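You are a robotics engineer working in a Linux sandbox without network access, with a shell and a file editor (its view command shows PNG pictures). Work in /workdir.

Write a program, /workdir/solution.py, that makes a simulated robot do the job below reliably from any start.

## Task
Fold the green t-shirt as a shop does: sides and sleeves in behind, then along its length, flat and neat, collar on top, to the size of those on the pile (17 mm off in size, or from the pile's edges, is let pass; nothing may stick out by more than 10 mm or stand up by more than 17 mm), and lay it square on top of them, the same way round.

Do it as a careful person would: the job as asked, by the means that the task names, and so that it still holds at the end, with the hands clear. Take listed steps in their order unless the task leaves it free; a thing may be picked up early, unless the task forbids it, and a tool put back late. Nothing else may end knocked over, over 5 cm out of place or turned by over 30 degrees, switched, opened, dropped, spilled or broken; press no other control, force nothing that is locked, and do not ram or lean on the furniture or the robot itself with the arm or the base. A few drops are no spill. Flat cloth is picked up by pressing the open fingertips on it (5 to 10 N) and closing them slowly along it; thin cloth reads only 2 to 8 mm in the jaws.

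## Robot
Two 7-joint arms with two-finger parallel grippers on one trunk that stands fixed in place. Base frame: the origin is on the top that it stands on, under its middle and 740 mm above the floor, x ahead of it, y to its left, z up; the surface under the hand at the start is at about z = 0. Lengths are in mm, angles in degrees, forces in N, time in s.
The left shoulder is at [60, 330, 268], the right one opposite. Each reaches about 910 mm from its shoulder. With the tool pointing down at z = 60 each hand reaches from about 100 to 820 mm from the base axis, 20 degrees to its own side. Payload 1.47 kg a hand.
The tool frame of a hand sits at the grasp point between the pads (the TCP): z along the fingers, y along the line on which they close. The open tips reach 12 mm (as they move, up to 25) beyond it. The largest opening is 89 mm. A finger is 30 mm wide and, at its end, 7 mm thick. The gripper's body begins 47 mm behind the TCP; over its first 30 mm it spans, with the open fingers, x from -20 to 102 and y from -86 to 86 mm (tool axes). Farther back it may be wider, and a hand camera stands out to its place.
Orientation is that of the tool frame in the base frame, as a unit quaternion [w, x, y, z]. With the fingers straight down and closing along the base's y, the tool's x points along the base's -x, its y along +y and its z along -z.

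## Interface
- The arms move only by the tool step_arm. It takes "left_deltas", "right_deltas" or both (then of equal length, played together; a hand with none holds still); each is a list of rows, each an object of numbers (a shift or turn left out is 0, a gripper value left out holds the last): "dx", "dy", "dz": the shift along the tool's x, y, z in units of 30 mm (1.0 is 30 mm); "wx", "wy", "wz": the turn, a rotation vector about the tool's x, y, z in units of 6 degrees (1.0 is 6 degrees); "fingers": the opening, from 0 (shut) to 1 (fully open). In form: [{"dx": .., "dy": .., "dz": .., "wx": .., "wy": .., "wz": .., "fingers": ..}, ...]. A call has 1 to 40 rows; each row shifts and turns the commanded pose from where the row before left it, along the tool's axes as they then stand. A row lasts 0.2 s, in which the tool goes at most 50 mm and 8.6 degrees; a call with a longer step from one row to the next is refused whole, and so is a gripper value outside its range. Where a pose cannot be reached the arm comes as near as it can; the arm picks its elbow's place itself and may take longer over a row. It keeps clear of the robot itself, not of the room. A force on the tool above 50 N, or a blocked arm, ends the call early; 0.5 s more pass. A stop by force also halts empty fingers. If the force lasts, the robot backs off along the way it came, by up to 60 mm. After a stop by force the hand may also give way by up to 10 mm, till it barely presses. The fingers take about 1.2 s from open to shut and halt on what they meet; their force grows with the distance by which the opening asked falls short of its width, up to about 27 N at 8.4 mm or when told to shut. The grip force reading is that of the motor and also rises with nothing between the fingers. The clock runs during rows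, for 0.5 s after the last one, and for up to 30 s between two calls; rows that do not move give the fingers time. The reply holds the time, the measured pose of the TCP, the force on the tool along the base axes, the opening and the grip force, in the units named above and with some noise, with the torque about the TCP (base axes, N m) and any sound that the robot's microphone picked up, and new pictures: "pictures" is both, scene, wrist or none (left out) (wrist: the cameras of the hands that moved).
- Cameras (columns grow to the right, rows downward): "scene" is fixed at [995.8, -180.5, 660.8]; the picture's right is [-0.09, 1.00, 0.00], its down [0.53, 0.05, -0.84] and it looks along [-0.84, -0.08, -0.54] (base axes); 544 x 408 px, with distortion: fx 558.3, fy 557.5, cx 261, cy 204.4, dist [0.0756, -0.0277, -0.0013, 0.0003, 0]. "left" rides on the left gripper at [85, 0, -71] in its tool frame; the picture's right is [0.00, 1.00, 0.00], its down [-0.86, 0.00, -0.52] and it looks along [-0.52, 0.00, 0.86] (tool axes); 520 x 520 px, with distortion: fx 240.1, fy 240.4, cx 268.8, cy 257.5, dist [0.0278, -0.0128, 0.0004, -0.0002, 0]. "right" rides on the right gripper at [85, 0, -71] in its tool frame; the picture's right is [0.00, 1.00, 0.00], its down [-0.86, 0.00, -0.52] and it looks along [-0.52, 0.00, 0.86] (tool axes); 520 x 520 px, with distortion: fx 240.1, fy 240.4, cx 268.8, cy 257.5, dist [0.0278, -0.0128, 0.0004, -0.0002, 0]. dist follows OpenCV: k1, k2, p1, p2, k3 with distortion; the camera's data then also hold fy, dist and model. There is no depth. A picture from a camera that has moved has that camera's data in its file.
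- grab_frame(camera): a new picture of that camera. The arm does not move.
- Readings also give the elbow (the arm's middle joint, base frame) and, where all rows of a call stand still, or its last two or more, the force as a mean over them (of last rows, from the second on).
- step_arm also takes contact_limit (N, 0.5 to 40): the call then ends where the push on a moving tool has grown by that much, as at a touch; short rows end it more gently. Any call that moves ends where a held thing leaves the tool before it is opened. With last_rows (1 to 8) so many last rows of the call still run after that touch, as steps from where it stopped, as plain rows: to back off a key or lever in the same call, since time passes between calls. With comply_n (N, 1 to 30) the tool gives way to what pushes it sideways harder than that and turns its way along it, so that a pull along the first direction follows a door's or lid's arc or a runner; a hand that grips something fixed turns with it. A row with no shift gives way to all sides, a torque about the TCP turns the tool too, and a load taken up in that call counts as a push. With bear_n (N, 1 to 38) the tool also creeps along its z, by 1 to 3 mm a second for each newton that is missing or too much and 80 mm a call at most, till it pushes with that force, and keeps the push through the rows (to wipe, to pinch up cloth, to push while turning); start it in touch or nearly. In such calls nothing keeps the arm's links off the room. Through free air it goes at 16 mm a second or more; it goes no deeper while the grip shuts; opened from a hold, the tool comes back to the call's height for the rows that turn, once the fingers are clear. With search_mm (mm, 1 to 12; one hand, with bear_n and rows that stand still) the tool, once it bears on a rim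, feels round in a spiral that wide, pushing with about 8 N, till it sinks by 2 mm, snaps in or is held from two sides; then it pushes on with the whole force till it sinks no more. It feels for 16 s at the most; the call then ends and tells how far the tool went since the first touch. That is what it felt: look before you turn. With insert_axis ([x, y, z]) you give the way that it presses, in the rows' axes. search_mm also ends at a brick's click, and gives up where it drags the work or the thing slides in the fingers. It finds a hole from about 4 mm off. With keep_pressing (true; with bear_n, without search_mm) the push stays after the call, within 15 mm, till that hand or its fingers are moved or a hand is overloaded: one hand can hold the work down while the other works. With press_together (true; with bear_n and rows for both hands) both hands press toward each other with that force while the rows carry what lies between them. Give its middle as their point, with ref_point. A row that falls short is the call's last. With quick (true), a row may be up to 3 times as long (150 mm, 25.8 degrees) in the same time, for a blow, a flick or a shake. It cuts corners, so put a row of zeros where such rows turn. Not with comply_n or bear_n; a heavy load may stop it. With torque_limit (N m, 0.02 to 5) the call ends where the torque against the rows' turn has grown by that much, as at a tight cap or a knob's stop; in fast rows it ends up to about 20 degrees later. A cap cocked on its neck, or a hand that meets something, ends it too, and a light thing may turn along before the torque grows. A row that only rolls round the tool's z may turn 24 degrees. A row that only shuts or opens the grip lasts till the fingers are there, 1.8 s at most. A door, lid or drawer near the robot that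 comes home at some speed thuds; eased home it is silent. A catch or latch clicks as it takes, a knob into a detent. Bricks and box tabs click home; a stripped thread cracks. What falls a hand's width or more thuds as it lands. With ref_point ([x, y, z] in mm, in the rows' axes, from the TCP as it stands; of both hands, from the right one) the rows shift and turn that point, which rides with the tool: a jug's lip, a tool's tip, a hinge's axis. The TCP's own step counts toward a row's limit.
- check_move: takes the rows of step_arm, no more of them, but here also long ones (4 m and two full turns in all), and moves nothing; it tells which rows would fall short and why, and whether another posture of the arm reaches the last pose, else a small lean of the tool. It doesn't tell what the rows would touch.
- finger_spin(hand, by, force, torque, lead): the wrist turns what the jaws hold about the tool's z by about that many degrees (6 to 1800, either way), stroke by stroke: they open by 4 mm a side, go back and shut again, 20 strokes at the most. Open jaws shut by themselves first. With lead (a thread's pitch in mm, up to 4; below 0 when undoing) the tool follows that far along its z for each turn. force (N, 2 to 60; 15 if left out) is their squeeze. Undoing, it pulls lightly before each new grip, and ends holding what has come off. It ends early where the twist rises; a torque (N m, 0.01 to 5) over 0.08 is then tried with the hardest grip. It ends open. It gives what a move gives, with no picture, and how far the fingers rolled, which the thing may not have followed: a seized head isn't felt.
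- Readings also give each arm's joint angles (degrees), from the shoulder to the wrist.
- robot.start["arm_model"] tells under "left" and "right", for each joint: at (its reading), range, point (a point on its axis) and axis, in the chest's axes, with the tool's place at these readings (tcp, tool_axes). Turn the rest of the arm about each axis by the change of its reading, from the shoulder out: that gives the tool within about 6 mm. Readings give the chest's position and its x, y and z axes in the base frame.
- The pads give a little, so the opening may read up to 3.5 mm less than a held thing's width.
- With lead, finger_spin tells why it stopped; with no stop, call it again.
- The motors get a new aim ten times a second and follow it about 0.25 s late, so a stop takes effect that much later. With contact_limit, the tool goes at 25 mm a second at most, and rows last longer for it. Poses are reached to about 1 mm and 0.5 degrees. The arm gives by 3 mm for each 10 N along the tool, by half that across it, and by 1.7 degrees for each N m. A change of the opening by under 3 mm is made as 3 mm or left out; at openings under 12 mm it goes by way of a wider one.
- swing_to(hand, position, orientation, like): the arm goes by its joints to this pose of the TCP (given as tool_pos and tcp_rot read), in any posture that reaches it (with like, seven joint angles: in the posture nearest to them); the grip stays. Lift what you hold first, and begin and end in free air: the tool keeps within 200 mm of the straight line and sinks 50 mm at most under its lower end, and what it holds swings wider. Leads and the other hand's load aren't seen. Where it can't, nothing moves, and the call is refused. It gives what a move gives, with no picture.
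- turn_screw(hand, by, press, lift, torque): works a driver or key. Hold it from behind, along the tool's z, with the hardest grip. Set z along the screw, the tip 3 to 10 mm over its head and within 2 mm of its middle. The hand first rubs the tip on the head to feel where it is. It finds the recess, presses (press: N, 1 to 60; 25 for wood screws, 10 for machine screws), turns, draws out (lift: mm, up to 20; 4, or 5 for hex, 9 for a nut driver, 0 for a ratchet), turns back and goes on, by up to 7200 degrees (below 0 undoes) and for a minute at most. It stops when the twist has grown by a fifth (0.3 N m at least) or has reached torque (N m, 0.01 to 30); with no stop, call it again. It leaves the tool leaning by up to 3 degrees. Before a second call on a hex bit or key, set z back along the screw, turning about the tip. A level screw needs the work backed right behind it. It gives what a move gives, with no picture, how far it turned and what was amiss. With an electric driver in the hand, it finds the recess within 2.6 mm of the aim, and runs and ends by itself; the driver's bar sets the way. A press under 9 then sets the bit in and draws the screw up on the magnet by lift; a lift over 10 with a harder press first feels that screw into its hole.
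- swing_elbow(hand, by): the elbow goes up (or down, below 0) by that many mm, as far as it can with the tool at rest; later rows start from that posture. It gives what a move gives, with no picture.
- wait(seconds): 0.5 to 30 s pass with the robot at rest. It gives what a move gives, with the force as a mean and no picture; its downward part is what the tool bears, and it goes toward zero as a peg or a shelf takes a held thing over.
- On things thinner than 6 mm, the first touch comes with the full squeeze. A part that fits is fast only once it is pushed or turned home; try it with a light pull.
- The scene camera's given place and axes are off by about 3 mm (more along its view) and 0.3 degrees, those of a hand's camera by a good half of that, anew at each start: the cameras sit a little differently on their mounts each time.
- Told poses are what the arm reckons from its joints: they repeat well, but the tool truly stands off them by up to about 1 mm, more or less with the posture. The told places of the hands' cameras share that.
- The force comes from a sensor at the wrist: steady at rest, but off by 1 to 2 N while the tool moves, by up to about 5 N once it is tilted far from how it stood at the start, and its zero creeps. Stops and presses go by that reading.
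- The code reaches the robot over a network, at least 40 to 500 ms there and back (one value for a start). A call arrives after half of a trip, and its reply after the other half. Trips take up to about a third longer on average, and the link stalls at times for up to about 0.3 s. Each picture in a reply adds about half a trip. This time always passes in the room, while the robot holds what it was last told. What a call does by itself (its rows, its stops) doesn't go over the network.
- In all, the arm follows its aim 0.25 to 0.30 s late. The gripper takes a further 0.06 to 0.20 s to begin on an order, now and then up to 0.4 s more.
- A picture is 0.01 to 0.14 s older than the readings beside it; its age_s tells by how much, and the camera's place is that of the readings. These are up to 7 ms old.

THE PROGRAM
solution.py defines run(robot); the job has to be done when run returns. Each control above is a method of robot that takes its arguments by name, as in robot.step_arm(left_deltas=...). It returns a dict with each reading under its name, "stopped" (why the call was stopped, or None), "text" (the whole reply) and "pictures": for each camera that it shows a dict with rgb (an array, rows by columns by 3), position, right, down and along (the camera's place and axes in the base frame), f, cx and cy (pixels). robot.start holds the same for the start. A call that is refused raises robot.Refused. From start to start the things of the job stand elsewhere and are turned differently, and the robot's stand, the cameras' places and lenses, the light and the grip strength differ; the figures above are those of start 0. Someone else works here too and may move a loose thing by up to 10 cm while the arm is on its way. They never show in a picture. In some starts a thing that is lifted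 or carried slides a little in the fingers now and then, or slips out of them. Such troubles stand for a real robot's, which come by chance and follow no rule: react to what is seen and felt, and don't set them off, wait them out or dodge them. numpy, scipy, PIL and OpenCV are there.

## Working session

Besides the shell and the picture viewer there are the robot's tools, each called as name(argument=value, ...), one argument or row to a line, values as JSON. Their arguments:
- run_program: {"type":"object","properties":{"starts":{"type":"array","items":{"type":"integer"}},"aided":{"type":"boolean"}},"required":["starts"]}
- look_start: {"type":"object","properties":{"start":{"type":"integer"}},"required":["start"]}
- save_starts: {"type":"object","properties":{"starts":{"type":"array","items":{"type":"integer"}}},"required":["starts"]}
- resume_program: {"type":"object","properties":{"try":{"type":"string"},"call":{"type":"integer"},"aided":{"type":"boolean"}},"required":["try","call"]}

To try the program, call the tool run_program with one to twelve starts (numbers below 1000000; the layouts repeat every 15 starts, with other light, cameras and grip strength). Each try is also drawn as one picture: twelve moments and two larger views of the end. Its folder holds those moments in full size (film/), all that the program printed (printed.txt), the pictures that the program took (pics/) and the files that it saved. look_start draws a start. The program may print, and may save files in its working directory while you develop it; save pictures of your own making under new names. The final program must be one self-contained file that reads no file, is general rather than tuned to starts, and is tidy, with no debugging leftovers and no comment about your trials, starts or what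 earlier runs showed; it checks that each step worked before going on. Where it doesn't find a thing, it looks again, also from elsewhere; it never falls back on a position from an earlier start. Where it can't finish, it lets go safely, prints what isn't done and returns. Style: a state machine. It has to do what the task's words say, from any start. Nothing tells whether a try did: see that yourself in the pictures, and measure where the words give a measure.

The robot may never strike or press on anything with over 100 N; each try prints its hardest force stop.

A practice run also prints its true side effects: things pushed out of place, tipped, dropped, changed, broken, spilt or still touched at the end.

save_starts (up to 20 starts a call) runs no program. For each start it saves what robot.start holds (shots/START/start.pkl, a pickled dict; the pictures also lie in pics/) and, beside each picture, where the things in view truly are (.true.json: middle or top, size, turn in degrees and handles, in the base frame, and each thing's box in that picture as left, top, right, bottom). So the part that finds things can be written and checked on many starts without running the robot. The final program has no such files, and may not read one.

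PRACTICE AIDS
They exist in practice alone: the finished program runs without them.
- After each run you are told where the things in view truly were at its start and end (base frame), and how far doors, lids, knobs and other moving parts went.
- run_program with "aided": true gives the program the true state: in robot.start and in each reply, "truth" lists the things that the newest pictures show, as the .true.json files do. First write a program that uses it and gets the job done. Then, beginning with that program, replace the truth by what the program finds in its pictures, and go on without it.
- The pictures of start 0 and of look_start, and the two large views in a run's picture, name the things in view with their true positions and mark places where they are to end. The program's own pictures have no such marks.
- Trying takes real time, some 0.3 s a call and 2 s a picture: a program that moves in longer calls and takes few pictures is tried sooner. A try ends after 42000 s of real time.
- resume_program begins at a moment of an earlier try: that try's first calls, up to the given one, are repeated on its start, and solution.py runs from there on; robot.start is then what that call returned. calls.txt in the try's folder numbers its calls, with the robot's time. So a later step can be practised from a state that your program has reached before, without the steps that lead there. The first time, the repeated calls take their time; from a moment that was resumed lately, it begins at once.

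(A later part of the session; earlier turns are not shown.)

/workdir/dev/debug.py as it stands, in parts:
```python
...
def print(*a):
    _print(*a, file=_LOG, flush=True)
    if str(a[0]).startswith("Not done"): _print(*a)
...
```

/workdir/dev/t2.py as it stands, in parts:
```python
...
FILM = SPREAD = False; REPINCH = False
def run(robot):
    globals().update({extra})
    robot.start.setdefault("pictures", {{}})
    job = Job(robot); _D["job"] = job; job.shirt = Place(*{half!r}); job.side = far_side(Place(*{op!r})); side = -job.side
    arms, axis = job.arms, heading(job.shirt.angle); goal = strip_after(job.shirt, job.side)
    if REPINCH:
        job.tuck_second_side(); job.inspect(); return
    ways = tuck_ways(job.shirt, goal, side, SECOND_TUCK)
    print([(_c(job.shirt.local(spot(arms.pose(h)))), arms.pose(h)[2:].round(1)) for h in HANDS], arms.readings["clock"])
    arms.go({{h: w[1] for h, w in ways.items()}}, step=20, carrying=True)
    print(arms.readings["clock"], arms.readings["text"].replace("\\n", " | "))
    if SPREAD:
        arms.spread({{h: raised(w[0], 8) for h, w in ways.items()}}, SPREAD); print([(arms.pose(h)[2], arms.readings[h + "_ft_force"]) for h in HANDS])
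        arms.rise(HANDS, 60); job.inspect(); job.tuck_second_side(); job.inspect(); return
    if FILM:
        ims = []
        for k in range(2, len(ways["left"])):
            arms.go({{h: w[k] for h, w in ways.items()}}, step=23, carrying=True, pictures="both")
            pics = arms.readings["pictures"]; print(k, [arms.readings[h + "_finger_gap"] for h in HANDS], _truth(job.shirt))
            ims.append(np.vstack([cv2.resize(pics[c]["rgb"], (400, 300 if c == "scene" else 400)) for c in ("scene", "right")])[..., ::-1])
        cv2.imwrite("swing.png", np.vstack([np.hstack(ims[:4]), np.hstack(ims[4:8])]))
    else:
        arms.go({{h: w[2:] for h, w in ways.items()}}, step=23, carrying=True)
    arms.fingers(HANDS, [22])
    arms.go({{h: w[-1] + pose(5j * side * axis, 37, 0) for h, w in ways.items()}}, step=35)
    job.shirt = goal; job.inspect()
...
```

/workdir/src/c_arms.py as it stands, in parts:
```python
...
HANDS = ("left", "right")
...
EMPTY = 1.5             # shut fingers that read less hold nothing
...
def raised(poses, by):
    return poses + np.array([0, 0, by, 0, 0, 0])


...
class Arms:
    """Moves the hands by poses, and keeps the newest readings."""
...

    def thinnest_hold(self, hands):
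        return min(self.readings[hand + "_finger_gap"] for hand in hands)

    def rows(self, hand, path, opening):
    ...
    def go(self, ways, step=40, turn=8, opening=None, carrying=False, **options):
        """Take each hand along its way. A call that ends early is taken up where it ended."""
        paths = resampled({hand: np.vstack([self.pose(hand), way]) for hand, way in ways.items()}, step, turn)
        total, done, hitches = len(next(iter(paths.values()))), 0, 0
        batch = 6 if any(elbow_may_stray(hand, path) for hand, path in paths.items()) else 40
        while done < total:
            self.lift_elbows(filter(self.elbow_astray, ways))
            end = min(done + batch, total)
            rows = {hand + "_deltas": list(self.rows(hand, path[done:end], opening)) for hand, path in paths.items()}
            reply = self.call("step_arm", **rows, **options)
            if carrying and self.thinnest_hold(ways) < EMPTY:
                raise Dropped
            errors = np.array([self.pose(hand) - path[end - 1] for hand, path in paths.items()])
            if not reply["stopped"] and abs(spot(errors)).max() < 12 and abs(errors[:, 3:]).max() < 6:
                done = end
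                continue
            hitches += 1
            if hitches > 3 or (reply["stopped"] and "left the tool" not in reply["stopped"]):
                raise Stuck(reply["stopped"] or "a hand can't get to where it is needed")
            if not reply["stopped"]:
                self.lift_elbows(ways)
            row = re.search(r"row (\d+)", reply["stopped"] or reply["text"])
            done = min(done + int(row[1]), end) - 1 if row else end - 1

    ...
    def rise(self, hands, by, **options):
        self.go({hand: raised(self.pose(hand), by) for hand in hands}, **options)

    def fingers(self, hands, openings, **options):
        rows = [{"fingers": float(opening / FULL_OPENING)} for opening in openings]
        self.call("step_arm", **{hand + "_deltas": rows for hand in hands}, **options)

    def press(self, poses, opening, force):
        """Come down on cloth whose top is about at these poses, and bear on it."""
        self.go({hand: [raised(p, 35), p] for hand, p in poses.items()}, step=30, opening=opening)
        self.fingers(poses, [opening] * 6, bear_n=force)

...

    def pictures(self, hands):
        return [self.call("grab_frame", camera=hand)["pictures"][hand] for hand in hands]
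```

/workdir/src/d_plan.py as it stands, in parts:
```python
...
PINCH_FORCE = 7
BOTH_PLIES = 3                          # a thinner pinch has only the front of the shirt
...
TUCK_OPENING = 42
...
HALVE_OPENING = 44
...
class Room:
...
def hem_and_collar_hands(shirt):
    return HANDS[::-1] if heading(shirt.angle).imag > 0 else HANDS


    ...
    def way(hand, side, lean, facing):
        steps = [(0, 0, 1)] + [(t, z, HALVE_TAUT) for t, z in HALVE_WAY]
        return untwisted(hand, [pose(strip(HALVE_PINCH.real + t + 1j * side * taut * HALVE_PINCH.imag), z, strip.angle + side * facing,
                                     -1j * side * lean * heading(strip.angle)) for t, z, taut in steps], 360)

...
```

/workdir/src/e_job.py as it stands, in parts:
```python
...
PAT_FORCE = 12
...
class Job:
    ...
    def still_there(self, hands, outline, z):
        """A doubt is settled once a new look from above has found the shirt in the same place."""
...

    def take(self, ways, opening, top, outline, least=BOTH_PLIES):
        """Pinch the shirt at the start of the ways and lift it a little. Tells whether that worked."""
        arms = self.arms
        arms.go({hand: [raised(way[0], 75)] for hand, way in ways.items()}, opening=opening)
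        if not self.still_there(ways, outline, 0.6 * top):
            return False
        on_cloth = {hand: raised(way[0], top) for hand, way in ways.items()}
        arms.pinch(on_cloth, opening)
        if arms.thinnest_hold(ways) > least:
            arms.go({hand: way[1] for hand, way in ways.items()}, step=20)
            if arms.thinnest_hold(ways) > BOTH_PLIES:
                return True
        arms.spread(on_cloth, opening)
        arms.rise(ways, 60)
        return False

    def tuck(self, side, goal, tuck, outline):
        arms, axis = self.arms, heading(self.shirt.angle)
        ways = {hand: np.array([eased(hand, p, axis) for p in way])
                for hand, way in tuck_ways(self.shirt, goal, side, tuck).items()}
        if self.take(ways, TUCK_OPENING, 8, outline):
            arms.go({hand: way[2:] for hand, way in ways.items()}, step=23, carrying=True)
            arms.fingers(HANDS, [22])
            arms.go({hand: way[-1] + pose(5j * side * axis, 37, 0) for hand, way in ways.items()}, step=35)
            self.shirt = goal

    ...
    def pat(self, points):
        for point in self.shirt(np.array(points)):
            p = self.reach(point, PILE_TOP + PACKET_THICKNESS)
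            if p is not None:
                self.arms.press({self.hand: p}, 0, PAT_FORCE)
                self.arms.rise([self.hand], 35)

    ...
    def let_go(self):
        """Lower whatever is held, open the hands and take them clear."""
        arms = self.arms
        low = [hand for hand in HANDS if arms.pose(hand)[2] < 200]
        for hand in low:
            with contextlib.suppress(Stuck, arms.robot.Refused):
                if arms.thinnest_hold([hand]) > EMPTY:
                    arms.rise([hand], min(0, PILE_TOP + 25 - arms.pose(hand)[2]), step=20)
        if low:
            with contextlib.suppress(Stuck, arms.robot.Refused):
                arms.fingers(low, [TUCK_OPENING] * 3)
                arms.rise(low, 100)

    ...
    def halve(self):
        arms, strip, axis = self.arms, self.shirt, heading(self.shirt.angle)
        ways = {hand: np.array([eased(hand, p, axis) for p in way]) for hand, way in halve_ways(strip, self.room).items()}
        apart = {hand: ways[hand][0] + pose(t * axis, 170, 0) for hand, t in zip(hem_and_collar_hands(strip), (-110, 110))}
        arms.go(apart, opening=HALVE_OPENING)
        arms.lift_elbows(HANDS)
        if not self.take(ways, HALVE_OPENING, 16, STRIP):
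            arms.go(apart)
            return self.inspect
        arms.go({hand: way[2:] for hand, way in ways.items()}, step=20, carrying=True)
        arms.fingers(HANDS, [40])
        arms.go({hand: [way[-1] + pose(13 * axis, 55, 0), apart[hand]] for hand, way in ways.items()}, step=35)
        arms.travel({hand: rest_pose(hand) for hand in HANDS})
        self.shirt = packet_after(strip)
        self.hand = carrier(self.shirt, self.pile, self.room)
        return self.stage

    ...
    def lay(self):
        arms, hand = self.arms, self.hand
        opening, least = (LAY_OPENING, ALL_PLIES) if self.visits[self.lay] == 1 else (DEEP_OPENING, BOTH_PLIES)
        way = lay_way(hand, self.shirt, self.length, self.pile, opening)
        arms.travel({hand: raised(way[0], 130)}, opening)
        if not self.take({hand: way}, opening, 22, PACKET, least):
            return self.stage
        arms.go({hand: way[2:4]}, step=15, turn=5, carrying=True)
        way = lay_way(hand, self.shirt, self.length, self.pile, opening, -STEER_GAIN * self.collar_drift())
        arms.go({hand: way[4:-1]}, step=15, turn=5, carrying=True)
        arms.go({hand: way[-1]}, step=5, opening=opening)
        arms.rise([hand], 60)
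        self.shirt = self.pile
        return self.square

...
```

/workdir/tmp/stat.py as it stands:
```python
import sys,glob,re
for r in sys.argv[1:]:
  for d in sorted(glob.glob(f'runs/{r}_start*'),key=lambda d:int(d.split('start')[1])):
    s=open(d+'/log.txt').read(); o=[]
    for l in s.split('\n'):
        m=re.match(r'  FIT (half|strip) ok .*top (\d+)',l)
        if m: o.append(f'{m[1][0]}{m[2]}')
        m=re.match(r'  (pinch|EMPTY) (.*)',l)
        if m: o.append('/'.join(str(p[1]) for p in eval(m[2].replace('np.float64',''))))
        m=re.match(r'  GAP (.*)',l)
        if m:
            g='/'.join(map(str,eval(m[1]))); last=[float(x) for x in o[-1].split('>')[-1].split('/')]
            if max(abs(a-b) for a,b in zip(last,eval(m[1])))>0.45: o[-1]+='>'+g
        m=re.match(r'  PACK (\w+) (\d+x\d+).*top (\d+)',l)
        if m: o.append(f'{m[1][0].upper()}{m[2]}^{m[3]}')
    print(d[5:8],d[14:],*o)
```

```bash
cd /workdir && cat src/b_vision.py src/d_plan.py
```

```text
# ---------------------------------------------------------------- seeing

CELL = 2.0
GRID = np.arange(-240, 960, CELL)[:, None] + 1j * np.arange(-960, 960, CELL)


def project(picture, points, z):
    """The columns and rows at which points on the level z show, and how finely they are resolved there."""
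    rays = np.stack([points.real, points.imag, np.full(points.shape, z)], -1) - picture["position"]
    depth = np.maximum(rays @ picture["along"], 1e-6)
    x, y = rays @ picture["right"] / depth, rays @ picture["down"] / depth
    k1, k2, p1, p2, k3 = picture.get("dist", np.zeros(5))
    r2 = np.minimum(x * x + y * y, 3)
    radial = 1 + k1 * r2 + k2 * r2 ** 2 + k3 * r2 ** 3
    column = picture["cx"] + picture["f"] * (x * radial + 2 * p1 * x * y + p2 * (r2 + 2 * x * x))
    row = picture["cy"] + picture.get("fy", picture["f"]) * (y * radial + p1 * (r2 + 2 * y * y) + 2 * p2 * x * y)
    rows, columns = picture["rgb"].shape[:2]
    seen = (r2 < 3) & (column > 1) & (column < columns - 2) & (row > 1) & (row < rows - 2)
    pixels = [np.where(seen, index, 0).astype("f") for index in (column, row)]
    return pixels, seen * (rays[..., 2] ** 2 / (rays ** 2).sum(-1) ** 1.5) ** 2


def blur(image, sigma):
    return cv2.GaussianBlur(image, (0, 0), sigma)


def look_down(picture, z):
    """The picture as seen from above on the level z, and how finely it resolves each cell."""
    pixels, fineness = project(picture, GRID, z)
    return cv2.remap(blur(picture["rgb"].astype("f"), 0.8), *pixels, cv2.INTER_LINEAR), fineness


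def colours(top, seen):
    """Masks of green cloth, blue cloth and bare wood. The wood sets the white balance."""
    red, green, blue = np.moveaxis(np.log(top + 4), -1, 0)
    wooden = seen & (red - blue > 0.55)
    warmth, light = (np.median((red - blue)[wooden]), np.median(green[wooden])) if wooden.sum() > 200 else (0.85, 4.4)
    cold = warmth - (red - blue)
    is_green = seen & (2 * green - red - blue > 0.36) & (cold > 0.4)
    is_blue = seen & ~is_green & (cold > 0.93) & (green > light - 0.9)
    return is_green, is_blue, seen & (cold < 0.35)


class View:
    """Maps of the green and the blue cloth: 1 where it is, -1 where it isn't, 0 where unknown."""

    def __init__(self, pictures, z):
        green = blue = weight = 0
        for picture in pictures:
            top, fineness = look_down(picture, z)
            is_green, is_blue, is_wood = colours(top, fineness > 0)
            green = green + fineness * (1.0 * is_green - is_wood - is_blue)
            blue = blue + fineness * (1.0 * is_blue - is_wood)
            weight = weight + fineness * (is_green | is_blue | is_wood)
        self.green, self.blue = ((field / (weight + 1e-12)).astype("f") for field in (green, blue))


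def sample(field, points):
    cell = (points - GRID[0, 0]) / CELL
    return ndimage.map_coordinates(field, [cell.real, cell.imag], order=1)


def search(field, outline, angles):
    """The place, to within a few cells, where the outline covers most of the cloth."""
    shrink = 4
    coarse = cv2.resize(field, None, fx=1 / shrink, fy=1 / shrink, interpolation=cv2.INTER_AREA)
    half = int(abs(outline).max() / CELL / shrink) + 1
    found = []
    for angle in angles:
        corners = outline * heading(angle) / CELL / shrink + half * (1 + 1j)
        stencil = np.zeros((2 * half + 1, 2 * half + 1), "f")
        cv2.fillPoly(stencil, [np.int32(np.round(np.column_stack([corners.imag, corners.real])))], 1)
        score = cv2.filter2D(coarse, -1, stencil, borderType=cv2.BORDER_CONSTANT)
        i, j = np.unravel_index(score.argmax(), score.shape)
        found.append((score[i, j], Place(GRID[shrink * i + 2, shrink * j + 2], angle)))
    return max(found, key=lambda entry: entry[0])[1]


def refine(field, outline, place, stiffness=0.0):
    """Fit the outline to the cloth's edges. Stiffness holds it back where few of them are seen."""
    field = blur(field, 1.2)
    points, normals = rim(outline, 5)
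    middle = points.mean()
    probes = np.array([[2], [5], [9], [15]]) * normals

    def shifted(v):
        return place.moved(v[0] + 1j * v[1] + middle * (1 - heading(v[2])), v[2])

    def misfit(v):
        trial = shifted(v)
        contrast = sample(field, trial(points - probes)) - sample(field, trial(points + probes))
        return stiffness * np.linalg.norm(v * [1, 1, 2]) - contrast.mean()

    simplex = np.vstack([np.zeros(3), np.diag([8, 8, 3])])
    return shifted(optimize.minimize(misfit, np.zeros(3), method="Nelder-Mead",
                                     options=dict(initial_simplex=simplex, xatol=0.05, fatol=1e-4)).x)


def agreement(field, outline, place, margin):
    """The shares of the outline that the map confirms and that it contradicts."""
    points, normals = rim(outline, 5)
    inner, outer = sample(field, place(points - margin * normals)), sample(field, place(points + margin * normals))
    return np.mean((inner > 0.5) & (outer < -0.5)), np.mean((inner < -0.5) | (outer > 0.5))


def locate(field, outline, angles, confirmed, contradicted, margin=12):
    """Where cloth with this outline lies, or None."""
    place = refine(field, outline, search(field, outline, angles))
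    good, bad = agreement(field, outline, place, margin)
    return place if good >= confirmed and bad <= contradicted else None


def locate_pile(view):
    """The top shirt of the pile. Its print lies on the half that is away from the collar."""
    rough = search(view.blue, PILE, range(0, 360, 8))
    half = np.arange(20, 80, 3)[:, None] + 1j * np.arange(-50, 51, 3)
    angle = max(rough.angle + np.arange(0, 360, 90), key=lambda angle: np.sum(
        sample(view.blue, Place(rough.origin, angle)(half)) - sample(view.blue, Place(rough.origin, angle)(-half))))
    return locate(view.blue, PILE, [angle], 0.4, 0.15)


def locate_collar(field, guess):
    """Where the folded shirt lies, going by its collar end alone, or None."""
    points, normals = rim(COLLAR_END, 5)
    free_edge = normals.real > -0.5
    points, probes = points[free_edge], np.array([[2], [5], [9]]) * normals[free_edge]
    shifts = np.arange(-45, 46, 1.5)[:, None] + 1j * np.arange(-60, 61, 1.5)
    found = []
    for turn in range(-16, 17, 2):
        trials = Place(guess(shifts + NECK_IN_PACKET * (1 - heading(turn)))[..., None, None], guess.angle + turn)
        contrast = (sample(field, trials(points - probes)) - sample(field, trials(points + probes))).mean((2, 3))
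        found.append((contrast.max(), Place(trials.origin.flat[contrast.argmax()], trials.angle)))
    contrast, place = max(found, key=lambda entry: entry[0])
    return place if contrast > 1.0 else None


def measure(field, place):
    """Centre, length and width of the folded shirt that lies about at this place."""
    local = np.arange(-200, 201)[:, None] + 1j * np.arange(-170, 171)
    labels, _ = ndimage.label(ndimage.binary_opening(sample(field, place(local)) > 0, iterations=2))
    if not labels.any():
        return place, 0, 0
    points = local[labels == np.bincount(labels[labels > 0]).argmax()]
    low, high = (complex(pick(points.real), pick(points.imag)) for pick in (np.min, np.max))
    return place.moved((low + high) / 2), (high - low).real, (high - low).imag


def overhangs(field, pile, side, stations):
    """How far the cloth reaches beyond this side of the pile, at these distances along it."""
    bands = stations[:, None, None] + np.arange(-15, 16, 5)[:, None] + 1j * side * np.arange(140)
    return np.where(sample(field, pile(bands)) > 0, abs(bands.imag), 0).max((1, 2)) - PILE_WIDTH / 2


def texture(picture):
    """The grain of the plain green cloth at an even strength, and where that cloth is."""
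    log = np.log(picture["rgb"].astype("f") + 4)
    grain = blur(log.mean(-1), 0.8) - blur(log.mean(-1), 2.2)
    plain = cv2.erode((blur(log, 1.5) @ [-1, 2, -1] > 0.3).astype("f"), np.ones((7, 7)))
    plain[0, 0] = 0
    return np.dstack([plain * grain / np.sqrt(blur(grain ** 2, 4) + 1e-5), plain])


def relief(pictures, points, levels):
    """The level at which the pictures agree best on the cloth's grain, for each point where that is clear."""
    textures = [texture(picture) for picture in pictures]
    scores = []
    for z in levels:
        views = np.array([cv2.remap(image, *project(picture, points, z)[0], cv2.INTER_LINEAR)
                          for picture, image in zip(pictures, textures)])
        pairs = blur(views.sum(0) ** 2 - (views ** 2).sum(0), 10)
        scores.append(pairs[..., 0] / (pairs[..., 1] + 2))
    scores = ndimage.gaussian_filter1d(np.array(scores), 1, axis=0)
    return ndimage.minimum_filter(np.where(scores.max(0) > 0.12, levels[scores.argmax(0)], 0), 7)


# ---------------------------------------------------------------- planning


class Tuck(NamedTuple):
    pinches: tuple      # on the fold line, at the hem and at the shoulder
    swings: tuple       # the size of the swing at each of them
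    shares: tuple       # how far the shirt is moved toward its goal at each point of the swing


PINCH_FORCE = 7
BOTH_PLIES = 3                          # a thinner pinch has only the front of the shirt
ALL_PLIES = 5                           # a thinner one misses the tucked sides
TUCK_OPENING = 42
TUCK_TAUT = 3                           # each hand pulls outward by this much
# Distance in from the fold line, height.
TUCK_SWING = np.array([(3, 32), (68, 108), (135, 158), (195, 190), (174, 162), (140, 124), (85, 86), (35, 46), (-3, 8)])
FIRST_TUCK = Tuck((25 + 80j, 395 + 82j), (1, 1), (0, 0.35, 0.7, 1, 1, 1, 1, 1, 1))
# The smaller swing leaves the hem narrower, so that it will hide under the shoulders.
SECOND_TUCK = Tuck((25 + 78j, 395 + 84j), (0.9, 1), (0, 0, 0, 0, 0.25, 0.55, 0.85, 1, 1))
SECOND_SHIFT = 14                       # dragged all the way back, the first side would roll up
HALVE_OPENING = 44
HALVE_PINCH = 214 + 61j
HALVE_TAUT = 1.06
HALVE_LEANS = ((22, 0), (19, 16))       # of the far and the near hand, to keep the two wrists apart
# Distance toward the collar, height. So low, the shoulders stay on the table and keep their folds.
HALVE_WAY = ((0, 36), (50, 120), (130, 136), (-15, 136), (-105, 41), (-125, 12))
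SLIDE_LAG = 8                           # the shirt trails the fingers that slide it
STAGE_DISTANCE = 268                    # from the pile's centre, on its collar side
LAY_OPENING = 42
DEEP_OPENING = 62                       # for a fold whose inner plies lie far in
LAY_ASIDE = 4j                          # held right in the middle, the knit trails askew
LAY_HEIGHT = 160
SIGHT_HEIGHT = 140                      # at which the trailing collar end lies flat and in view
STEER_GAIN = 0.8


def strip_after(shirt, first_side):
    return shirt.moved(1j * first_side * SECOND_SHIFT)


def packet_after(strip):
    return strip.moved(HALVE_PINCH.real + HALVE_WAY[-1][0] + 95)


def stage_for(pile):
    return pile.moved(STAGE_DISTANCE)


class Room:
    """The part of the table that is known to be free, from the things that lie and stand on it."""

    def __init__(self, shirt, pile):
        self.pile = pile
        self.posts = np.array([*BASE.values(), MAST])
        known = np.concatenate([shirt(box(LENGTH, SPAN) + LENGTH / 2), pile(FOOTPRINT), stage_for(pile)(FOOTPRINT), self.posts])
        self.bounds = spatial.ConvexHull(np.column_stack([known.real, known.imag])).equations

    def beyond(self, points):
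        points = np.asarray(points)[..., None]
        return (points.real * self.bounds[:, 0] + points.imag * self.bounds[:, 1] + self.bounds[:, 2]).max(-1)

    def cloth_cost(self, points):
        """How much cloth at these points would brush something or leave the known table."""
        local = self.pile.local(points)
        along, across = abs(local.real) - PILE_LENGTH / 2, abs(local.imag) - PILE_WIDTH / 2
        to_pile = np.hypot(excess(along), excess(across)) + np.minimum(np.maximum(along, across), 0)
        to_post = abs(points[..., None] - self.posts).min(-1) - 55
        return excess(20 - np.minimum(to_pile, to_post)).max(-1) + 0.4 * excess(self.beyond(points)).max(-1)

    def hand_cost(self, ways):
        """How awkward the ways are, and how far they take a wrist toward a possible wall."""
        total = excess(150 - clearance(ways)) if len(ways) == 2 else 0
        for hand, way in ways.items():
            turn = abs(twist(hand, way))
            total += np.max(strain(hand, way) + 0.6 * excess(self.beyond(wrist_spot(way))) + 2 * excess(turn - 150) + 0.02 * turn)
        return total

    def arm_cost(self, ways):
        """The same, with the cameras and the elbows counted too."""
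        total = self.hand_cost(ways)
        for hand, way in ways.items():
            camera = spot(way) - 100 * finger_direction(way)[0] + 115 * heading(way[..., 3])
            elbow = forearm(hand, way)[0][0]
            folded = 290 - abs(wrist_spot(way) - BASE[hand])
            total += np.max(0.6 * excess(self.beyond(camera)) + 1.5 * excess(self.beyond(elbow) - 45) + 0.3 * excess(folded))
        return total


def hem_and_collar_hands(shirt):
    return HANDS[::-1] if heading(shirt.angle).imag > 0 else HANDS


def far_side(shirt):
    """The side of the shirt, 1 or -1, that is farther from the arms' bases."""
    return max((1, -1), key=lambda side: min(abs(shirt(t + 100j * side) - base)
                                             for t in (0, LENGTH / 2, LENGTH) for base in BASE.values()))


def tuck_ways(shirt, goal, side, tuck):
    """From the pinch on, how the hands tuck this side under and leave the shirt at the goal."""
    ways = {}
    for hand, pinch, swing, taut in zip(hem_and_collar_hands(shirt), tuck.pinches, tuck.swings, (-TUCK_TAUT, TUCK_TAUT)):
        way = [pose(shirt(pinch.real + 1j * side * pinch.imag), 0, shirt.angle)]
        for share, (inward, z) in zip(tuck.shares, swing * TUCK_SWING):
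            local = pinch.real + taut + 1j * side * (pinch.imag - inward)
            way.append((1 - share) * pose(shirt(local), z, shirt.angle) + share * pose(goal(local), z, goal.angle))
        ways[hand] = untwisted(hand, way)
    return ways


def halve_ways(strip, room):
    """From the pinch on, how the hands roll the lower half in under the upper one."""
    def way(hand, side, lean, facing):
        steps = [(0, 0, 1)] + [(t, z, HALVE_TAUT) for t, z in HALVE_WAY]
        return untwisted(hand, [pose(strip(HALVE_PINCH.real + t + 1j * side * taut * HALVE_PINCH.imag), z, strip.angle + side * facing,
                                     -1j * side * lean * heading(strip.angle)) for t, z, taut in steps], 360)

    far = far_side(strip)
    return min(({hand: way(hand, far, leans[0], facings[0]), OTHER[hand]: way(OTHER[hand], -far, leans[1], facings[1])}
                for hand in HANDS for leans in HALVE_LEANS for facings in ((90, 90), (90, -90), (-90, 90))), key=room.arm_cost)


def work_place(shirt, side, room):
    """Where the first tuck should leave the shirt, for all the folds to be in reach."""
    outline = rim(ONE_SIDE_IN[side], 20)[0]

    def place(v):
        return shirt.moved(v[0] + 1j * side * v[1] + LENGTH / 2 * (1 - heading(v[2] / 4)), v[2] / 4)

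    def cost(v):
        goal = place(v)
        strip = strip_after(goal, side)
        folds = (room.hand_cost(tuck_ways(shirt, goal, side, FIRST_TUCK)) + room.hand_cost(tuck_ways(goal, strip, -side, SECOND_TUCK))
                 + room.arm_cost(halve_ways(strip, room)))
        shift = 0.002 * (v[0] ** 2 + v[2] ** 2) + 0.0003 * (v[1] - 30) ** 2
        return folds + 3 * room.cloth_cost(goal(outline)) + shift

    first = np.array([0, 80, 0])
    simplex = np.vstack([first, first + np.diag([40, 60, 30])])
    return place(optimize.minimize(cost, first, method="Nelder-Mead", options=dict(initial_simplex=simplex, xatol=1, fatol=0.1)).x)


def slide_places(packet, goal, room):
    """Places through which the folded shirt slides to the goal without brushing anything."""
    outline = rim(PACKET, 15)[0]
    shift = goal.origin - packet.origin
    knots = np.linspace(0, 1, 5)
    straight = np.array([packet.origin.real, packet.origin.imag, packet.angle]) \
        + np.outer(knots, [shift.real, shift.imag, wrap(goal.angle - packet.angle)])

    def path(v):
        return straight + np.pad(v.reshape(-1, 3), ((1, 1), (0, 0))) * [1, 1, 0.4]

    def cost(v):
        x, y, angle = (np.interp(np.linspace(0, 1, 33), knots, column)[:, None] for column in path(v).T)
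        return np.mean(room.cloth_cost(Place(x + 1j * y, angle)(outline)) ** 2) + 0.001 * np.sum(v ** 2)

    places = [Place(x + 1j * y, angle) for x, y, angle in path(optimize.minimize(cost, np.zeros(9), method="Powell", tol=0.01).x)]
    return places + [Place(goal.origin + SLIDE_LAG * heading(bearing(goal.origin - places[-2].origin)), places[-1].angle)]


def lay_way(hand, packet, length, pile, opening=LAY_OPENING, steer=0.0):
    """From the pinch to the release, how one hand draws the folded shirt onto the pile.

    To steer, the hand swerves sideways while the collar end is still being dragged.
    """
    grip = (opening - length) / 2 + LAY_ASIDE
    end = opening - PILE_LENGTH / 2 - 15 - 0.2j * steer
    pile = Place(pile(LAY_ASIDE / 2), packet.angle + wrap(pile.angle - packet.angle))
    steps = [(packet, grip, 0), (packet, grip + 10, 41), (packet, grip + 30, LAY_HEIGHT),
             (pile, end.real + 205, SIGHT_HEIGHT - opening / 2), (pile, end.real + 115 + 1j * steer, LAY_HEIGHT),
             (pile, end + 20 + 0.4j * steer, PILE_TOP + 34), (pile, end, PILE_TOP + 14), (pile, end - 12, PILE_TOP + 14)]
    return untwisted(hand, [eased(hand, pose(place(t), z, place.angle + 90)) for place, t, z in steps])


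def carrier(packet, pile, room):
    """The hand that is better placed to slide the folded shirt to the pile and lay it there."""
    return min(HANDS, key=lambda hand: room.hand_cost({hand: np.vstack([
        untwisted(hand, pose(packet.origin, 10, packet.angle)), lay_way(hand, stage_for(pile), PILE_LENGTH, pile)])}))


def look_pose(hand, point, z, room=None):
    """A pose from which the hand's camera looks straight down on this point."""
    outward = bearing(point - BASE[hand])
    options = [pose(point + (25 + back) * heading(yaw) + aside, z + 255, yaw, 22 * heading(yaw))
               for yaw in outward + np.arange(-120, 121, 30) for back in (0, -50)
               for aside in np.array([0, 50]) * heading(outward)]

    def cost(p):
        return (room.arm_cost({hand: p}) if room else strain(hand, p)) + 0.1 * abs(spot(p) - point - 25 * heading(p[3]))

    return min(options, key=cost)


def rest_pose(hand):
    outward = 20 if hand == "left" else -20
    return pose(BASE[hand] + 310 * heading(outward), 300, outward)
```

```bash
cd /workdir && cat dev/debug.py; cat tmp/all.sh; cat runs/062_start304/log.txt | cut -c1-260; ls runs/062_start304 runs/062_start304/pics; cat runs/057_start304/log.txt | cut -c1-220 | head -50
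```

```text
# ================= development only
import time as _time
_LOG = open("log.txt", "w"); _print = print; _D = dict(n=0, job=None, state="", t0=_time.time())
def print(*a):
    _print(*a, file=_LOG, flush=True)
    if str(a[0]).startswith("Not done"): _print(*a)
def _c(z): return f"({z.real:.0f},{z.imag:.0f})"
def _p(p): return "None" if p is None else f"{_c(p.origin)}@{p.angle:.1f}"
_look_down = look_down
_Vinit = View.__init__
def _vi(self, pictures, z):
    pictures = list(pictures); _Vinit(self, pictures, z); _D["pics"], _D["z"] = pictures, z
View.__init__ = _vi
def _save(tag, place, outline, big):
    num = den = 0
    for pic in _D["pics"]:
        top, f = _look_down(pic, _D["z"]); g, b, w = colours(top, f > 0); f = f * (0.01 + (g | b | w))
        num = num + top * f[..., None]; den = den + f
    top = num / (den[..., None] + 1e-15)
    k, o = (2.0, 223) if big else (1.0, 0)
    L = o + k * (np.arange(160, -160, -1)[:, None] + 1j * np.arange(150, -150, -1))
    im = np.dstack([sample(top[..., c], place(L)) for c in (2, 1, 0)]).astype(np.uint8)
    cv2.polylines(im, [np.int32(np.column_stack([150 - outline.imag / k, 160 - (outline.real - o) / k]))], True, (0, 255, 255))
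    cv2.imwrite(f"top_{tag}.png", im); _D["n"] += 1; cv2.imwrite(f"seq_{_D['n']:02}_{tag}.png", im)
def _truth(place, z=0):
    T = _D["job"].arms.readings.get("truth") or []
    s = ""
    for t in T:
        if "green" in t["name"]:
            f = lambda p: _c(place.local(complex(*p[:2])))
            s += f" own {''.join(f(p) for p in t['own_corners'])} neck {f(t['neck'])} top {t['top_z'] - z:.0f}"
        elif "blue" in t["name"] and z:
            s += f" blue {_c(place.local(complex(*t['centre'][:2])))}@{wrap(t['yaw'] + 90 - place.angle):.0f}"
    return s
_locate = locate
def locate(field, outline, angles, *a):
    p = refine(field, outline, search(field, outline, angles)); g = agreement(field, outline, p, a[2] if len(a) > 2 else 12); r = _locate(field, outline, angles, *a)
    name = next((k for k, v in dict(open=OPEN, strip=STRIP, pile=PILE, packet=PACKET).items() if v is outline), "half")
    if r or _D["state"] != "inspect" or name == "strip":
        extra = ""
        if name in ("half", "strip"):
            S = np.arange(-130, 131)
            for t in (12, 100, 200, 300, 400):
                m = S[(sample(field, p(t + 1j * S)) > 0)]
                if len(m): extra += f" {m.min()}/{m.max()}"
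        print(f"  FIT {name} {'ok' if r else 'NO'} {_p(p)} {g[0]:.2f}/{g[1]:.2f}{extra}", _truth(p) if name in ("half", "strip") else "")
        if name != "packet": _save(name, p, outline, name != "pile")
    return r
_see = Job.see_packet
def _see_packet(self, z):
    on = z > 30
    view = _see(self, z); self.width = measure(view.green, self.shirt)[2]
    if True:
        ref = self.pile if on else self.shirt
        tag = dict(stage="folded" if not _D.get("folded") else "staged", square="laid" if not _D.get("laid") else "drawn", trim="patted").get(_D["state"], "end"); _D[tag] = 1
        S = np.arange(-130, 131); prof = []
        for t in (-100, -50, 0, 40, 75):
            m = S[(sample(view.green, self.shirt(t + 1j * S)) > 0)]
            prof.append(int(np.ptp(m)) if len(m) else 0)
        tgt = self.pile if on else stage_for(self.pile)
        off = f"off {_c(tgt.local(self.shirt.origin))}@{wrap(self.shirt.angle - tgt.angle):.1f}" if tag != "folded" else ""
        print(f"  PACK {tag} {self.length:.0f}x{self.width:.0f} {prof} {off}", _truth(ref, 42 * on))
        _save(tag, ref, box(229, 189), False)
        if on: print('  OVER', tag, *[overhangs(view.green, self.pile, s, EDGE_STATIONS).round().astype(int) for s in (1, -1)])
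    return view
Job.see_packet = _see_packet
_still = Job.still_there
def _still_there(self, hands, outline, z):
    place = self.shirt; r = _still(self, hands, outline, z)
    G = View(_D["pics"], z).green; now = refine(G, outline, place, 0.01); g = agreement(G, outline, now, 20)
    print(f"  {'still' if r else 'MOVED'} {g[0]:.2f}/{g[1]:.2f} {abs(now(outline) - place(outline)).max():.0f}"); return r
Job.still_there = _still_there
_call = Arms.call
def _calld(self, control, **a):
    r = _call(self, control, **a)
    if r.get("stopped") and not re.search(r"row [123] .*left the tool", r["stopped"]): print("  STOP", control, r["stopped"][:150])
    for l in r["text"].split("\n"):
        if control != "swing_elbow" and ("out of reach" in l or "short by" in l): print("  SHORT", control, l[:220], [np.round(self.pose(h)).astype(int).tolist() for h in HANDS], [np.round(self.readings[h + "_joint angles"]).astype(int).tolist() for h in HANDS])
    for h in HANDS:
        q = self.readings[h + "_joint angles"]
        e = self.readings["right_elbow"]; _D["wall"] = min(_D.get("wall", (999,)), (round((e[0] + e[1] + 470) / 1.414), [round(v) for v in self.readings["right_joint angles"][:3]]))
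    return r
Arms.call = _calld
_pinch = Arms.pinch
def _pinchd(self, poses, opening):
    _pinch(self, poses, opening); r = self.thinnest_hold(poses); _D["lifts"] = 3
    print("  pinch" if r > BOTH_PLIES else "  EMPTY", [(round(float(self.pose(h)[2]), 1), self.readings[h + "_finger_gap"], round(self.readings[h + "_joint angles"][6]), round(float(twist(h, self.pose(h))))) for h in poses]); return r
Arms.pinch = _pinchd
_go = Arms.go
def _god(self, ways, *a, **k):
    try: _go(self, ways, *a, **k)
    finally:
        if _D.get("lifts") and self.thinnest_hold(ways) < 15: _D["lifts"] -= 1; print("  GAP", [self.readings[h + "_finger_gap"] for h in ways])
        else: _D["lifts"] = 0
Arms.go = _god
def _state(name):
    f = getattr(Job, name)
    def g(self):
        _D["job"], _D["state"] = self, name
        if name in STOP_AT: return None
        print(f"[{self.arms.readings['clock']:.0f}|{_time.time() - _D['t0']:.0f}] {name}")
        try:
            return f(self)
        finally:
            w = _D.pop("wall", (999,))
            if w[0] < 130 and self.pile and self.pile.origin.imag < -100: print("  WALL", name, w)
    g.__name__ = name
    setattr(Job, name, g)
for _n in [n for n, f in vars(Job).items() if callable(f) and f.__code__.co_argcount == 1 and n not in ("look_along", "collar_drift", "highest_spot")]:
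    _state(_n)
_drift = Job.collar_drift
def _driftd(self):
    r = _drift(self); T = [t for t in self.arms.readings.get("truth", []) if "green" in t["name"]]
    print(f"  DRIFT {r:.1f}", *[_c(self.pile.local(complex(*t["neck"][:2]))) for t in T]); _save("drift", self.pile.moved(230), box(2, 2), False); return r
Job.collar_drift = _driftd
_astray = Arms.elbow_astray
def _astrayd(self, hand):
    r = _astray(self, hand)
    if r: _D["astray"] = _D.get("astray", 0) + 1
    return r
Arms.elbow_astray = _astrayd
_relief = relief
def relief(pictures, points, levels):
    import pickle
    H = _relief(pictures, points, levels); j = _D["job"]; T = [t["top_z"] for t in j.arms.readings.get("truth", []) if "green" in t["name"]]
    print("  HIGH", H.max() - 42, _c(j.shirt.local(points.flat[H.argmax()])), "true", T and T[0] - 42)
    pickle.dump((pictures, tuple(j.pile), T), open("scan_end.pkl", "wb"))
    if T and abs(H.max() - T[0]) > 7: pickle.dump((pictures, tuple(j.shirt), T), open(f"scan_odd{_D['n']}.pkl", "wb"))
    return H
_run = run
def run(robot):
    import zlib
    V = VARIANTS[_KEYS.get(tuple(robot.start["left_tool_pos"]), zlib.crc32(str(robot.start["left_tool_pos"]).encode())) % len(VARIANTS)]
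    print(V); globals().update(V)
    try:
        _run(robot)
    except Exception:
        import traceback; print("CRASH", traceback.format_exc()); raise
STOP_AT = ()
SCAN = True
VARIANTS = [{}]


def _scan(self, tag, place=None, z=60):
    """pictures for an offline height map"""
    import pickle
    place = place or self.pile; hand = self.hand; pics = []
    p = look_pose(hand, place.origin, z - 50, self.room)
    self.arms.travel({hand: p}, FULL_OPENING)
    for d in (45 + 45j, 45 - 45j, -45 - 45j, -45 + 45j):
        q = p + pose((d + 20) * heading(p[3]), 0, 0)
        try: self.arms.go({hand: q})
        except Stuck: pass
        pics += self.arms.pictures([hand])
    T = [t["top_z"] for t in self.arms.readings.get("truth", []) if "green" in t["name"]]
    print("  SCAN", tag, T)
    pickle.dump((pics, tuple(place), T), open(f"scan_{tag}.pkl", "wb"))


def _scan2(self, tag):
    import pickle
    pics = list(_D["pics"]); axis = heading(self.shirt.angle)
    self.arms.go({h: self.arms.pose(h) + pose(-70j * self.side * axis, 0, 0) for h in HANDS})
    pics += self.arms.pictures(HANDS)
    T = [t["top_z"] for t in self.arms.readings.get("truth", []) if "green" in t["name"]]
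    print("  SCAN2", tag, T)
    pickle.dump((pics, tuple(self.shirt), T), open(f"scan2_{tag}.pkl", "wb"))
r=$1; date; python3 tmp/stat.py $r; python3 tmp/ext.py $r | grep -E "start|mean" | sed 's/^0.._start//'; grep -H -E "WALL.*\([0-6]?[0-9],|STOP|SHORT|CRASH|MOVED|strip NO |packet NO" runs/${r}_*/log.txt | cut -c1-150; python3 tmp/hm.py end $r >/dev/null
[('(27,-79)', array([  2.9, -38.2,   0.1,  -0.5])), ('(396,-83)', array([  2.9, -37.8,   0.1,   0.4]))] 72.0
74.2 clock: 74.2 | left_tool_pos: [202.3, -60.2, 50.0] | left_tcp_rot: [-0.004, 0.946, -0.325, -0.001] | left_ft_force: [0.7, -0.5, 0.0] | left_torque: [0.01, 0.03, -0.01] | left_finger_gap: 2.9 | left_finger_force: 4.8 | left_joint angles: [47.4, 9.5, 22.1, 1
[(np.float64(2.2008335684937137), [-0.7, 0.6, 7.0]), (np.float64(2.300097940158558), [-0.3, 0.0, 6.1])]
[82|189] inspect
  FIT strip NO (225,3)@321.7 0.65/0.35 -130/79 -130/81 -130/83 -130/84 -130/85  own (8,11)(12,-148)(348,-232)(347,-70) neck (435,-3) top 21
  FIT half ok (231,14)@322.8 0.97/0.02 -130/66 -130/67 -130/67 -130/66 -130/64  own (9,-1)(10,-160)(344,-252)(346,-89) neck (436,-24) top 21
[93|202] tuck_second_side
  still 0.79/0.01 4
  pinch [(3.0, 4.7, 41, 33), (2.9, 5.0, 51, -43)]
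  GAP [4.3, 5.0]
  GAP [4.7, 5.0]
[120|431] inspect
  FIT strip ok (230,9)@321.5 0.86/0.10 -84/85 -85/89 -85/91 -84/97 -87/109  own (14,28)(11,-3)(353,80)(369,-22) neck (435,-8) top 24
runs/062_start304:
calls.txt
film
film.png
log.txt
pics
printed.txt
seq_01_strip.png
seq_02_half.png
seq_03_strip.png
solution.py
top_half.png
top_strip.png

runs/062_start304/pics:
058_left.json
058_left.png
059_right.json
059_right.png
064_left.json
064_left.png
065_right.json
065_right.png
067_left.json
067_left.png
068_right.json
068_right.png
083_left.json
083_left.png
084_right.json
084_right.png
{}
[0|0] find_shirt
  FIT open ok (89,-1)@320.9 0.99/0.00 
[3|4] find_pile
  FIT pile ok (686,-431)@240.6 0.74/0.00 
  FIT pile ok (689,-430)@240.4 0.95/0.00 
[12|13] inspect
  FIT open ok (87,-7)@321.8 0.99/0.00 
  WALL inspect (113, [-10, -25, 23])
[22|23] tuck_first_side
  still 0.59/0.08 1
  pinch [(2.8, 4.0, 30, 33), (2.6, 4.3, 68, -58)]
[49|367] inspect
  FIT half ok (232,11)@322.0 0.99/0.00 -130/77 -130/78 -130/80 -130/83 -130/82  own (8,4)(3,-162)(348,-253)(347,-76) neck (437,-1) top 19
[54|380] tuck_second_side
  still 0.77/0.00 3
  pinch [(2.9, 3.2, 40, 32), (2.8, 4.3, 48, -42)]
[82|714] inspect
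  FIT strip ok (232,8)@321.8 0.99/0.00 -75/79 -79/74 -82/72 -80/80 -80/82  own (11,3)(27,5)(360,49)(349,-81) neck (433,-0) top 35
[87|722] halve
  still 0.62/0.03 0
  pinch [(7.9, 6.5, 71, 89), (2.9, 5.0, -22, 24)]
  WALL halve (121, [-32, -33, 8])
[132|1141] stage
  FIT pile ok (688,-430)@240.4 0.94/0.00 
  FIT packet ok (385,-107)@321.7 0.92/0.06 
  PACK folded 226x196 [155, 167, 180, 189, 194]   own (-16,-8)(-13,-14)(45,43)(54,-51) neck (101,-4) top 51
  FIT packet ok (553,-662)@241.9 0.97/0.03 
  PACK staged 228x191 [161, 161, 173, 181, 190] off (1,-0)@1.5  own (-22,-6)(-18,-10)(50,41)(54,-48) neck (105,-4) top 48
  WALL stage (129, [-2, -17, 24])
[181|1543] lay
  still 0.53/0.07 6
  pinch [(8.7, 5.0, 14, -3)]
[199|1773] stage
  FIT pile ok (688,-430)@240.4 0.94/0.00 
  FIT packet ok (548,-662)@244.0 0.88/0.06 
  PACK staged 228x193 [143, 159, 180, 181, 192] off (2,-5)@3.6  own (-12,-2)(-10,-9)(53,42)(57,-48) neck (104,-6) top 48
[208|1783] lay
  still 0.60/0.06 9
  pinch [(8.9, 7.2, 3, 0)]
  DRIFT -37.5 (270,-25)
[240|2230] square
  FIT packet ok (686,-436)@237.4 0.55/0.30 
  PACK laid 213x226 [128, 156, 180, 200, 225] off (15,12)@-3.1  own (124,110)(103,-2)(62,49)(90,-30) neck (110,-8) top 51 blue (2,2)@-0
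  OVER laid [ 26  10   2 -14] [ 10   4  -6 -16]
[244|2234] flatten
[319|3046] trim
  FIT packet ok (691,-446)@248.8 0.55/0.30 
  PACK patted 228x218 [125, 158, 185, 210, 193] off (16,-3)@8.3  own (127,106)(102,-1)(61,52)(90,-27) neck (110,-8) top 40 blue (1,3)@-1
  OVER patted [20 18  8 -4] [ 10   4  -6 -18]
```

```bash
cd /workdir && cp -r src tmp/src_062 && python3 - <<'E'
import re
p='src/c_arms.py'; s=open(p).read()
a=s.index('    def press(self'); b=s.index('    def pictures(self')
s=s[:a]+'''    def press(self, ways, opening, force):
        """Come down on cloth whose top is about at the end of these ways, and bear on it."""
        self.go(ways, step=30, opening=opening)
        self.fingers(ways, [opening] * 6, bear_n=force)

    def pinch(self, poses, opening):
        """Gather the cloth between the fingers."""
        self.press(poses, opening, PINCH_FORCE)
        self.fingers(poses, [*np.arange(opening - 9, 9, -9), 0, 0], bear_n=PINCH_FORCE)

'''+s[b:]
open(p,'w').write(s)
p='src/e_job.py'; s=open(p).read()
a=s.index('    def take(self'); b=s.index('    def tuck(self')
s=s[:a]+'''    def take(self, ways, openings, top, outline, least=BOTH_PLIES):
        """Pinch the shirt at the start of the ways and lift it a little. Tells whether that worked.

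        A hand that holds too little gathers more with the next of the openings.
        """
        arms, hands = self.arms, list(ways)
        arms.go({hand: raised(way[0], 75) for hand, way in ways.items()}, opening=openings[0])
        if not self.still_there(hands, outline, 0.6 * top):
            return False
        on_cloth = {hand: raised(way[0], top) for hand, way in ways.items()}
        for opening in openings:
            arms.fingers(hands, [opening])
            arms.pinch({hand: on_cloth[hand] for hand in hands}, opening)
            hands = arms.holding_less(least, ways)
            if not hands:
                arms.go({hand: way[1] for hand, way in ways.items()}, step=20)
                hands = arms.holding_less(BOTH_PLIES, ways)
            if not hands:
                return True
            arms.go(on_cloth, step=20)
        arms.fingers(ways, [openings[0]])
        arms.rise(ways, 60)
        return False

'''+s[b:]
s=s.replace("self.take(ways, TUCK_OPENING, 8","self.take(ways, (TUCK_OPENING, REGRIP_OPENING), 8")
s=s.replace("self.take(ways, HALVE_OPENING, 16","self.take(ways, [HALVE_OPENING], 16").replace("self.take({hand: way}, opening, 22","self.take({hand: way}, [opening], 22")
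s=s.replace("(TUCK_OPENING, REGRIP_OPENING)","[TUCK_OPENING, REGRIP_OPENING]")
s=s.replace("self.arms.press({self.hand: p}, 0, PAT_FORCE)","self.arms.press({self.hand: [raised(p, 35), p]}, 0, PAT_FORCE)")
s=s.replace("if arms.thinnest_hold([hand]) > EMPTY:","if not arms.holding_less(EMPTY, [hand]):")
open(p,'w').write(s)
p='src/c_arms.py'; s=open(p).read()
s=s.replace('''    def thinnest_hold(self, hands):
        return min(self.readings[hand + "_finger_gap"] for hand in hands)
''','''    def holding_less(self, thickness, hands):
        return [hand for hand in hands if self.readings[hand + "_finger_gap"] <= thickness]
''').replace("if carrying and self.thinnest_hold(ways) < EMPTY:","if carrying and self.holding_less(EMPTY, ways):")
open(p,'w').write(s)
p='src/d_plan.py'; s=open(p).read()
s=s.replace("TUCK_OPENING = 42\n","TUCK_OPENING = 42\nREGRIP_OPENING = 26\n")
open(p,'w').write(s)
p='dev/debug.py'; s=open(p).read()
s=s.replace("_pinch = Arms.pinch\n","Arms.thinnest_hold = lambda self, hands: min(self.readings[h + '_finger_gap'] for h in hands)\n_pinch = Arms.pinch\n")
open(p,'w').write(s)
p='dev/t2.py'; s=open(p).read()
a=s.index("    if SPREAD:"); b=s.index("    if FILM:")
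s=s[:a]+'''    if SPREAD:
        on = {{h: raised(w[0], 8) for h, w in ways.items()}}; hs = arms.holding_less(BOTH_PLIES, HANDS); print(hs)
        arms.go(on, step=20); arms.fingers(hs, [SPREAD]); arms.pinch({{h: on[h] for h in hs}}, SPREAD)
        arms.go({{h: w[1] for h, w in ways.items()}}, step=20, carrying=True)
'''+s[b:]
s=s.replace('''    print(arms.readings["clock"], arms.readings["text"].replace("\\\\n", " | "))\n''','')
open(p,'w').write(s)
E
grep -n thinnest src/*.py; python3 dev/t2.py 057_start304 'dict(SPREAD=26)'; grep -l EMPTY runs/05[5-9]*/log.txt runs/06*/log.txt; grep -h -B3 -A3 EMPTY runs/06*/log.txt | cut -c1-200
```

```text
ok
runs/055_start274/log.txt
runs/061_start320/log.txt
  FIT open ok (315,-151)@91.8 0.98/0.01 
[24|25] tuck_first_side
  still 0.47/0.00 1
  EMPTY [(2.7, 4.2, -61, 60), (2.4, 3.0, -74, -74)]
[43|244] inspect
  FIT strip NO (418,-112)@126.1 0.23/0.71 -77/72 -130/130 -130/130 -130/97 -126/115  own (113,226)(-60,-34)(177,-291)(448,102) neck (377,-151) top 20
  FIT open ok (311,-154)@92.6 0.90/0.07 
```

resume_program(
  try="057_start304",
  call=35,
  aided=true,
)

```text
start 304: the program ran to its end; ended at 103 s after 15 calls; force stops 0; side effects: none; picture: runs/063_start304/film.png
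truly, at the start (base frame, mm): green t-shirt middle [271.0, -152.0, 2.0], its own corners (two of the hem, then the upper outer ends) [[193.0, 122.0, 2.0], [-14.0, -138.0, 2.0], [203.0, -421.0, 3.0], [517.0, -26.0, 3.0]], the middle of its top edge [429.0, -279.0, 2.0], 100% lying open; folded blue t-shirt middle [689.0, -433.0, 31.0], turned 150.0 degrees; folded yellow t-shirt middle [680.0, -443.0, 10.0], turned 147.0 degrees
truly, at the end (base frame, mm): green t-shirt middle [415.0, -137.0, 7.0], its own corners (two of the hem, then the upper outer ends) [[233.0, 4.0, 2.0], [232.0, -1.0, 2.0], [540.0, -165.0, 6.0], [455.0, -271.0, 1.0]], the middle of its top edge [571.0, -257.0, 2.0], 47% lying open; folded blue t-shirt middle [689.0, -433.0, 31.0], turned 150.0 degrees; folded yellow t-shirt middle [680.0, -443.0, 10.0], turned 147.0 degrees
```

```bash
cd /workdir && cat runs/063*/log.txt | cut -c1-220
```

```text
[('(27,-79)', array([  2.9, -38.2,   0.1,  -0.5])), ('(396,-83)', array([  2.9, -37.8,   0.1,   0.4]))] 72.0
['left']
  pinch [(2.9, 5.0, 41, 32)]
  GAP [4.3, 4.0]
  GAP [4.3, 4.3]
[97|305] inspect
  FIT strip ok (225,7)@322.8 1.00/0.00 -81/80 -80/80 -80/79 -81/79 -81/82  own (8,3)(10,-2)(355,54)(351,-82) neck (435,-1) top 26
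```

```bash
cd /workdir && for f in runs/05[0-9]*/log.txt runs/06[01]*/log.txt; do n=$(grep -c "] lay" $f); if [ $n -gt 1 ]; then echo $f $n $(grep -A3 "] lay" $f | grep -E "pinch|EMPTY") $(grep "PACK end" $f | tail -1 | cut -c1-70); fi; done; for f in runs/05[5-9]*/log.txt runs/06[01]*/log.txt; do grep -A3 "] lay" $f | grep -E "pinch|EMPTY" | head -1 | sed 's/.*(\([0-9.]*\), \([0-9.]*\),.*/\2/'; done | sort -n | tr '\n' ' '; echo; for f in runs/06[01]*/log.txt; do grep -A3 "] halve" $f | grep -E "pinch|EMPTY" | head -1 | grep -oE "\([0-9.]+, [0-9.]+" | sed 's/.*, //'; done | sort -n | tr '\n' ' '; echo;  for f in runs/06[01]*/log.txt; do grep -A3 "] tuck" $f | grep -E "pinch|EMPTY" | grep -oE "\([0-9.]+, [0-9.]+" | sed 's/.*, //'; done | sort -n | uniq -c | tr '\n' ' '
```

```text
runs/052_start263/log.txt 2 pinch [(5.5, 3.6, -67, -71)] pinch [(6.7, 7.3, -87, -73)] PACK end 224x200 [161, 176, 184, 194, 198] off (1,-10)@-2.8 own (10
runs/057_start304/log.txt 2 pinch [(8.7, 5.0, 14, -3)] pinch [(8.9, 7.2, 3, 0)]
5.0 5.2 5.6 5.7 5.9 5.9 6.2 6.4 6.4 6.4 6.4 6.5 6.5 6.5 6.7 6.7 6.8 6.8 6.8 6.8 6.8 6.8 6.8 6.8 6.8 6.9 6.9 6.9 7.1 7.1 7.1 7.1 7.1 7.2 7.2 7.2 7.2 7.3 7.3 7.3 7.4 7.5 7.8 7.8 8.0 8.0 8.1 
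4.1 4.4 4.4 4.4 4.5 4.8 4.8 5.1 5.1 5.3 5.5 5.5 5.5 5.6 5.7 5.9 5.9 5.9 5.9 5.9 6.0 6.0 6.1 6.1 6.4 6.4 6.4 6.4 6.4 6.4 6.4 6.5 6.5 6.5 6.5 6.6 6.8 6.8 6.8 6.8 6.8 6.8 6.9 7.1 7.2 7.2 7.6 7.7 
      1 3.0       3 3.4       7 3.5       8 3.6       3 3.7       3 3.8       3 3.9      17 4.0      10 4.1       3 4.2      10 4.3      15 4.4       2 4.5       2 4.6       2 4.7       4 4.8       1 4.9       1 5.1       2 5.2       1 6.1 
```

```bash
cd /workdir && cat > dev/v_force.py <<'E'

_less = Arms.holding_less
def _lessd(self, thickness, hands):
    r = _less(self, thickness, hands); st = _D["state"]
    if thickness == BOTH_PLIES and st in FORCE:
        _D["k" + st] = _D.get("k" + st, 0) + 1
        if _D["k" + st] == 2:
            hc = hem_and_collar_hands(_D["job"].shirt); r = [hc[i] for i in FORCE[st]]; print("  FORCED", r)
    return r
Arms.holding_less = _lessd
_a, _b = "tuck_first_side", "tuck_second_side"
VARIANTS = [dict(FORCE=f) for f in ({_a: [0]}, {_a: [1]}, {_b: [0]}, {_b: [1]}, {_a: [0], _b: [0]}, {_a: [1], _b: [1]})]
E
ls shots | sort -n | tail -5 | tr '\n' ' '
```

```text
253 254 256 263 266 
```

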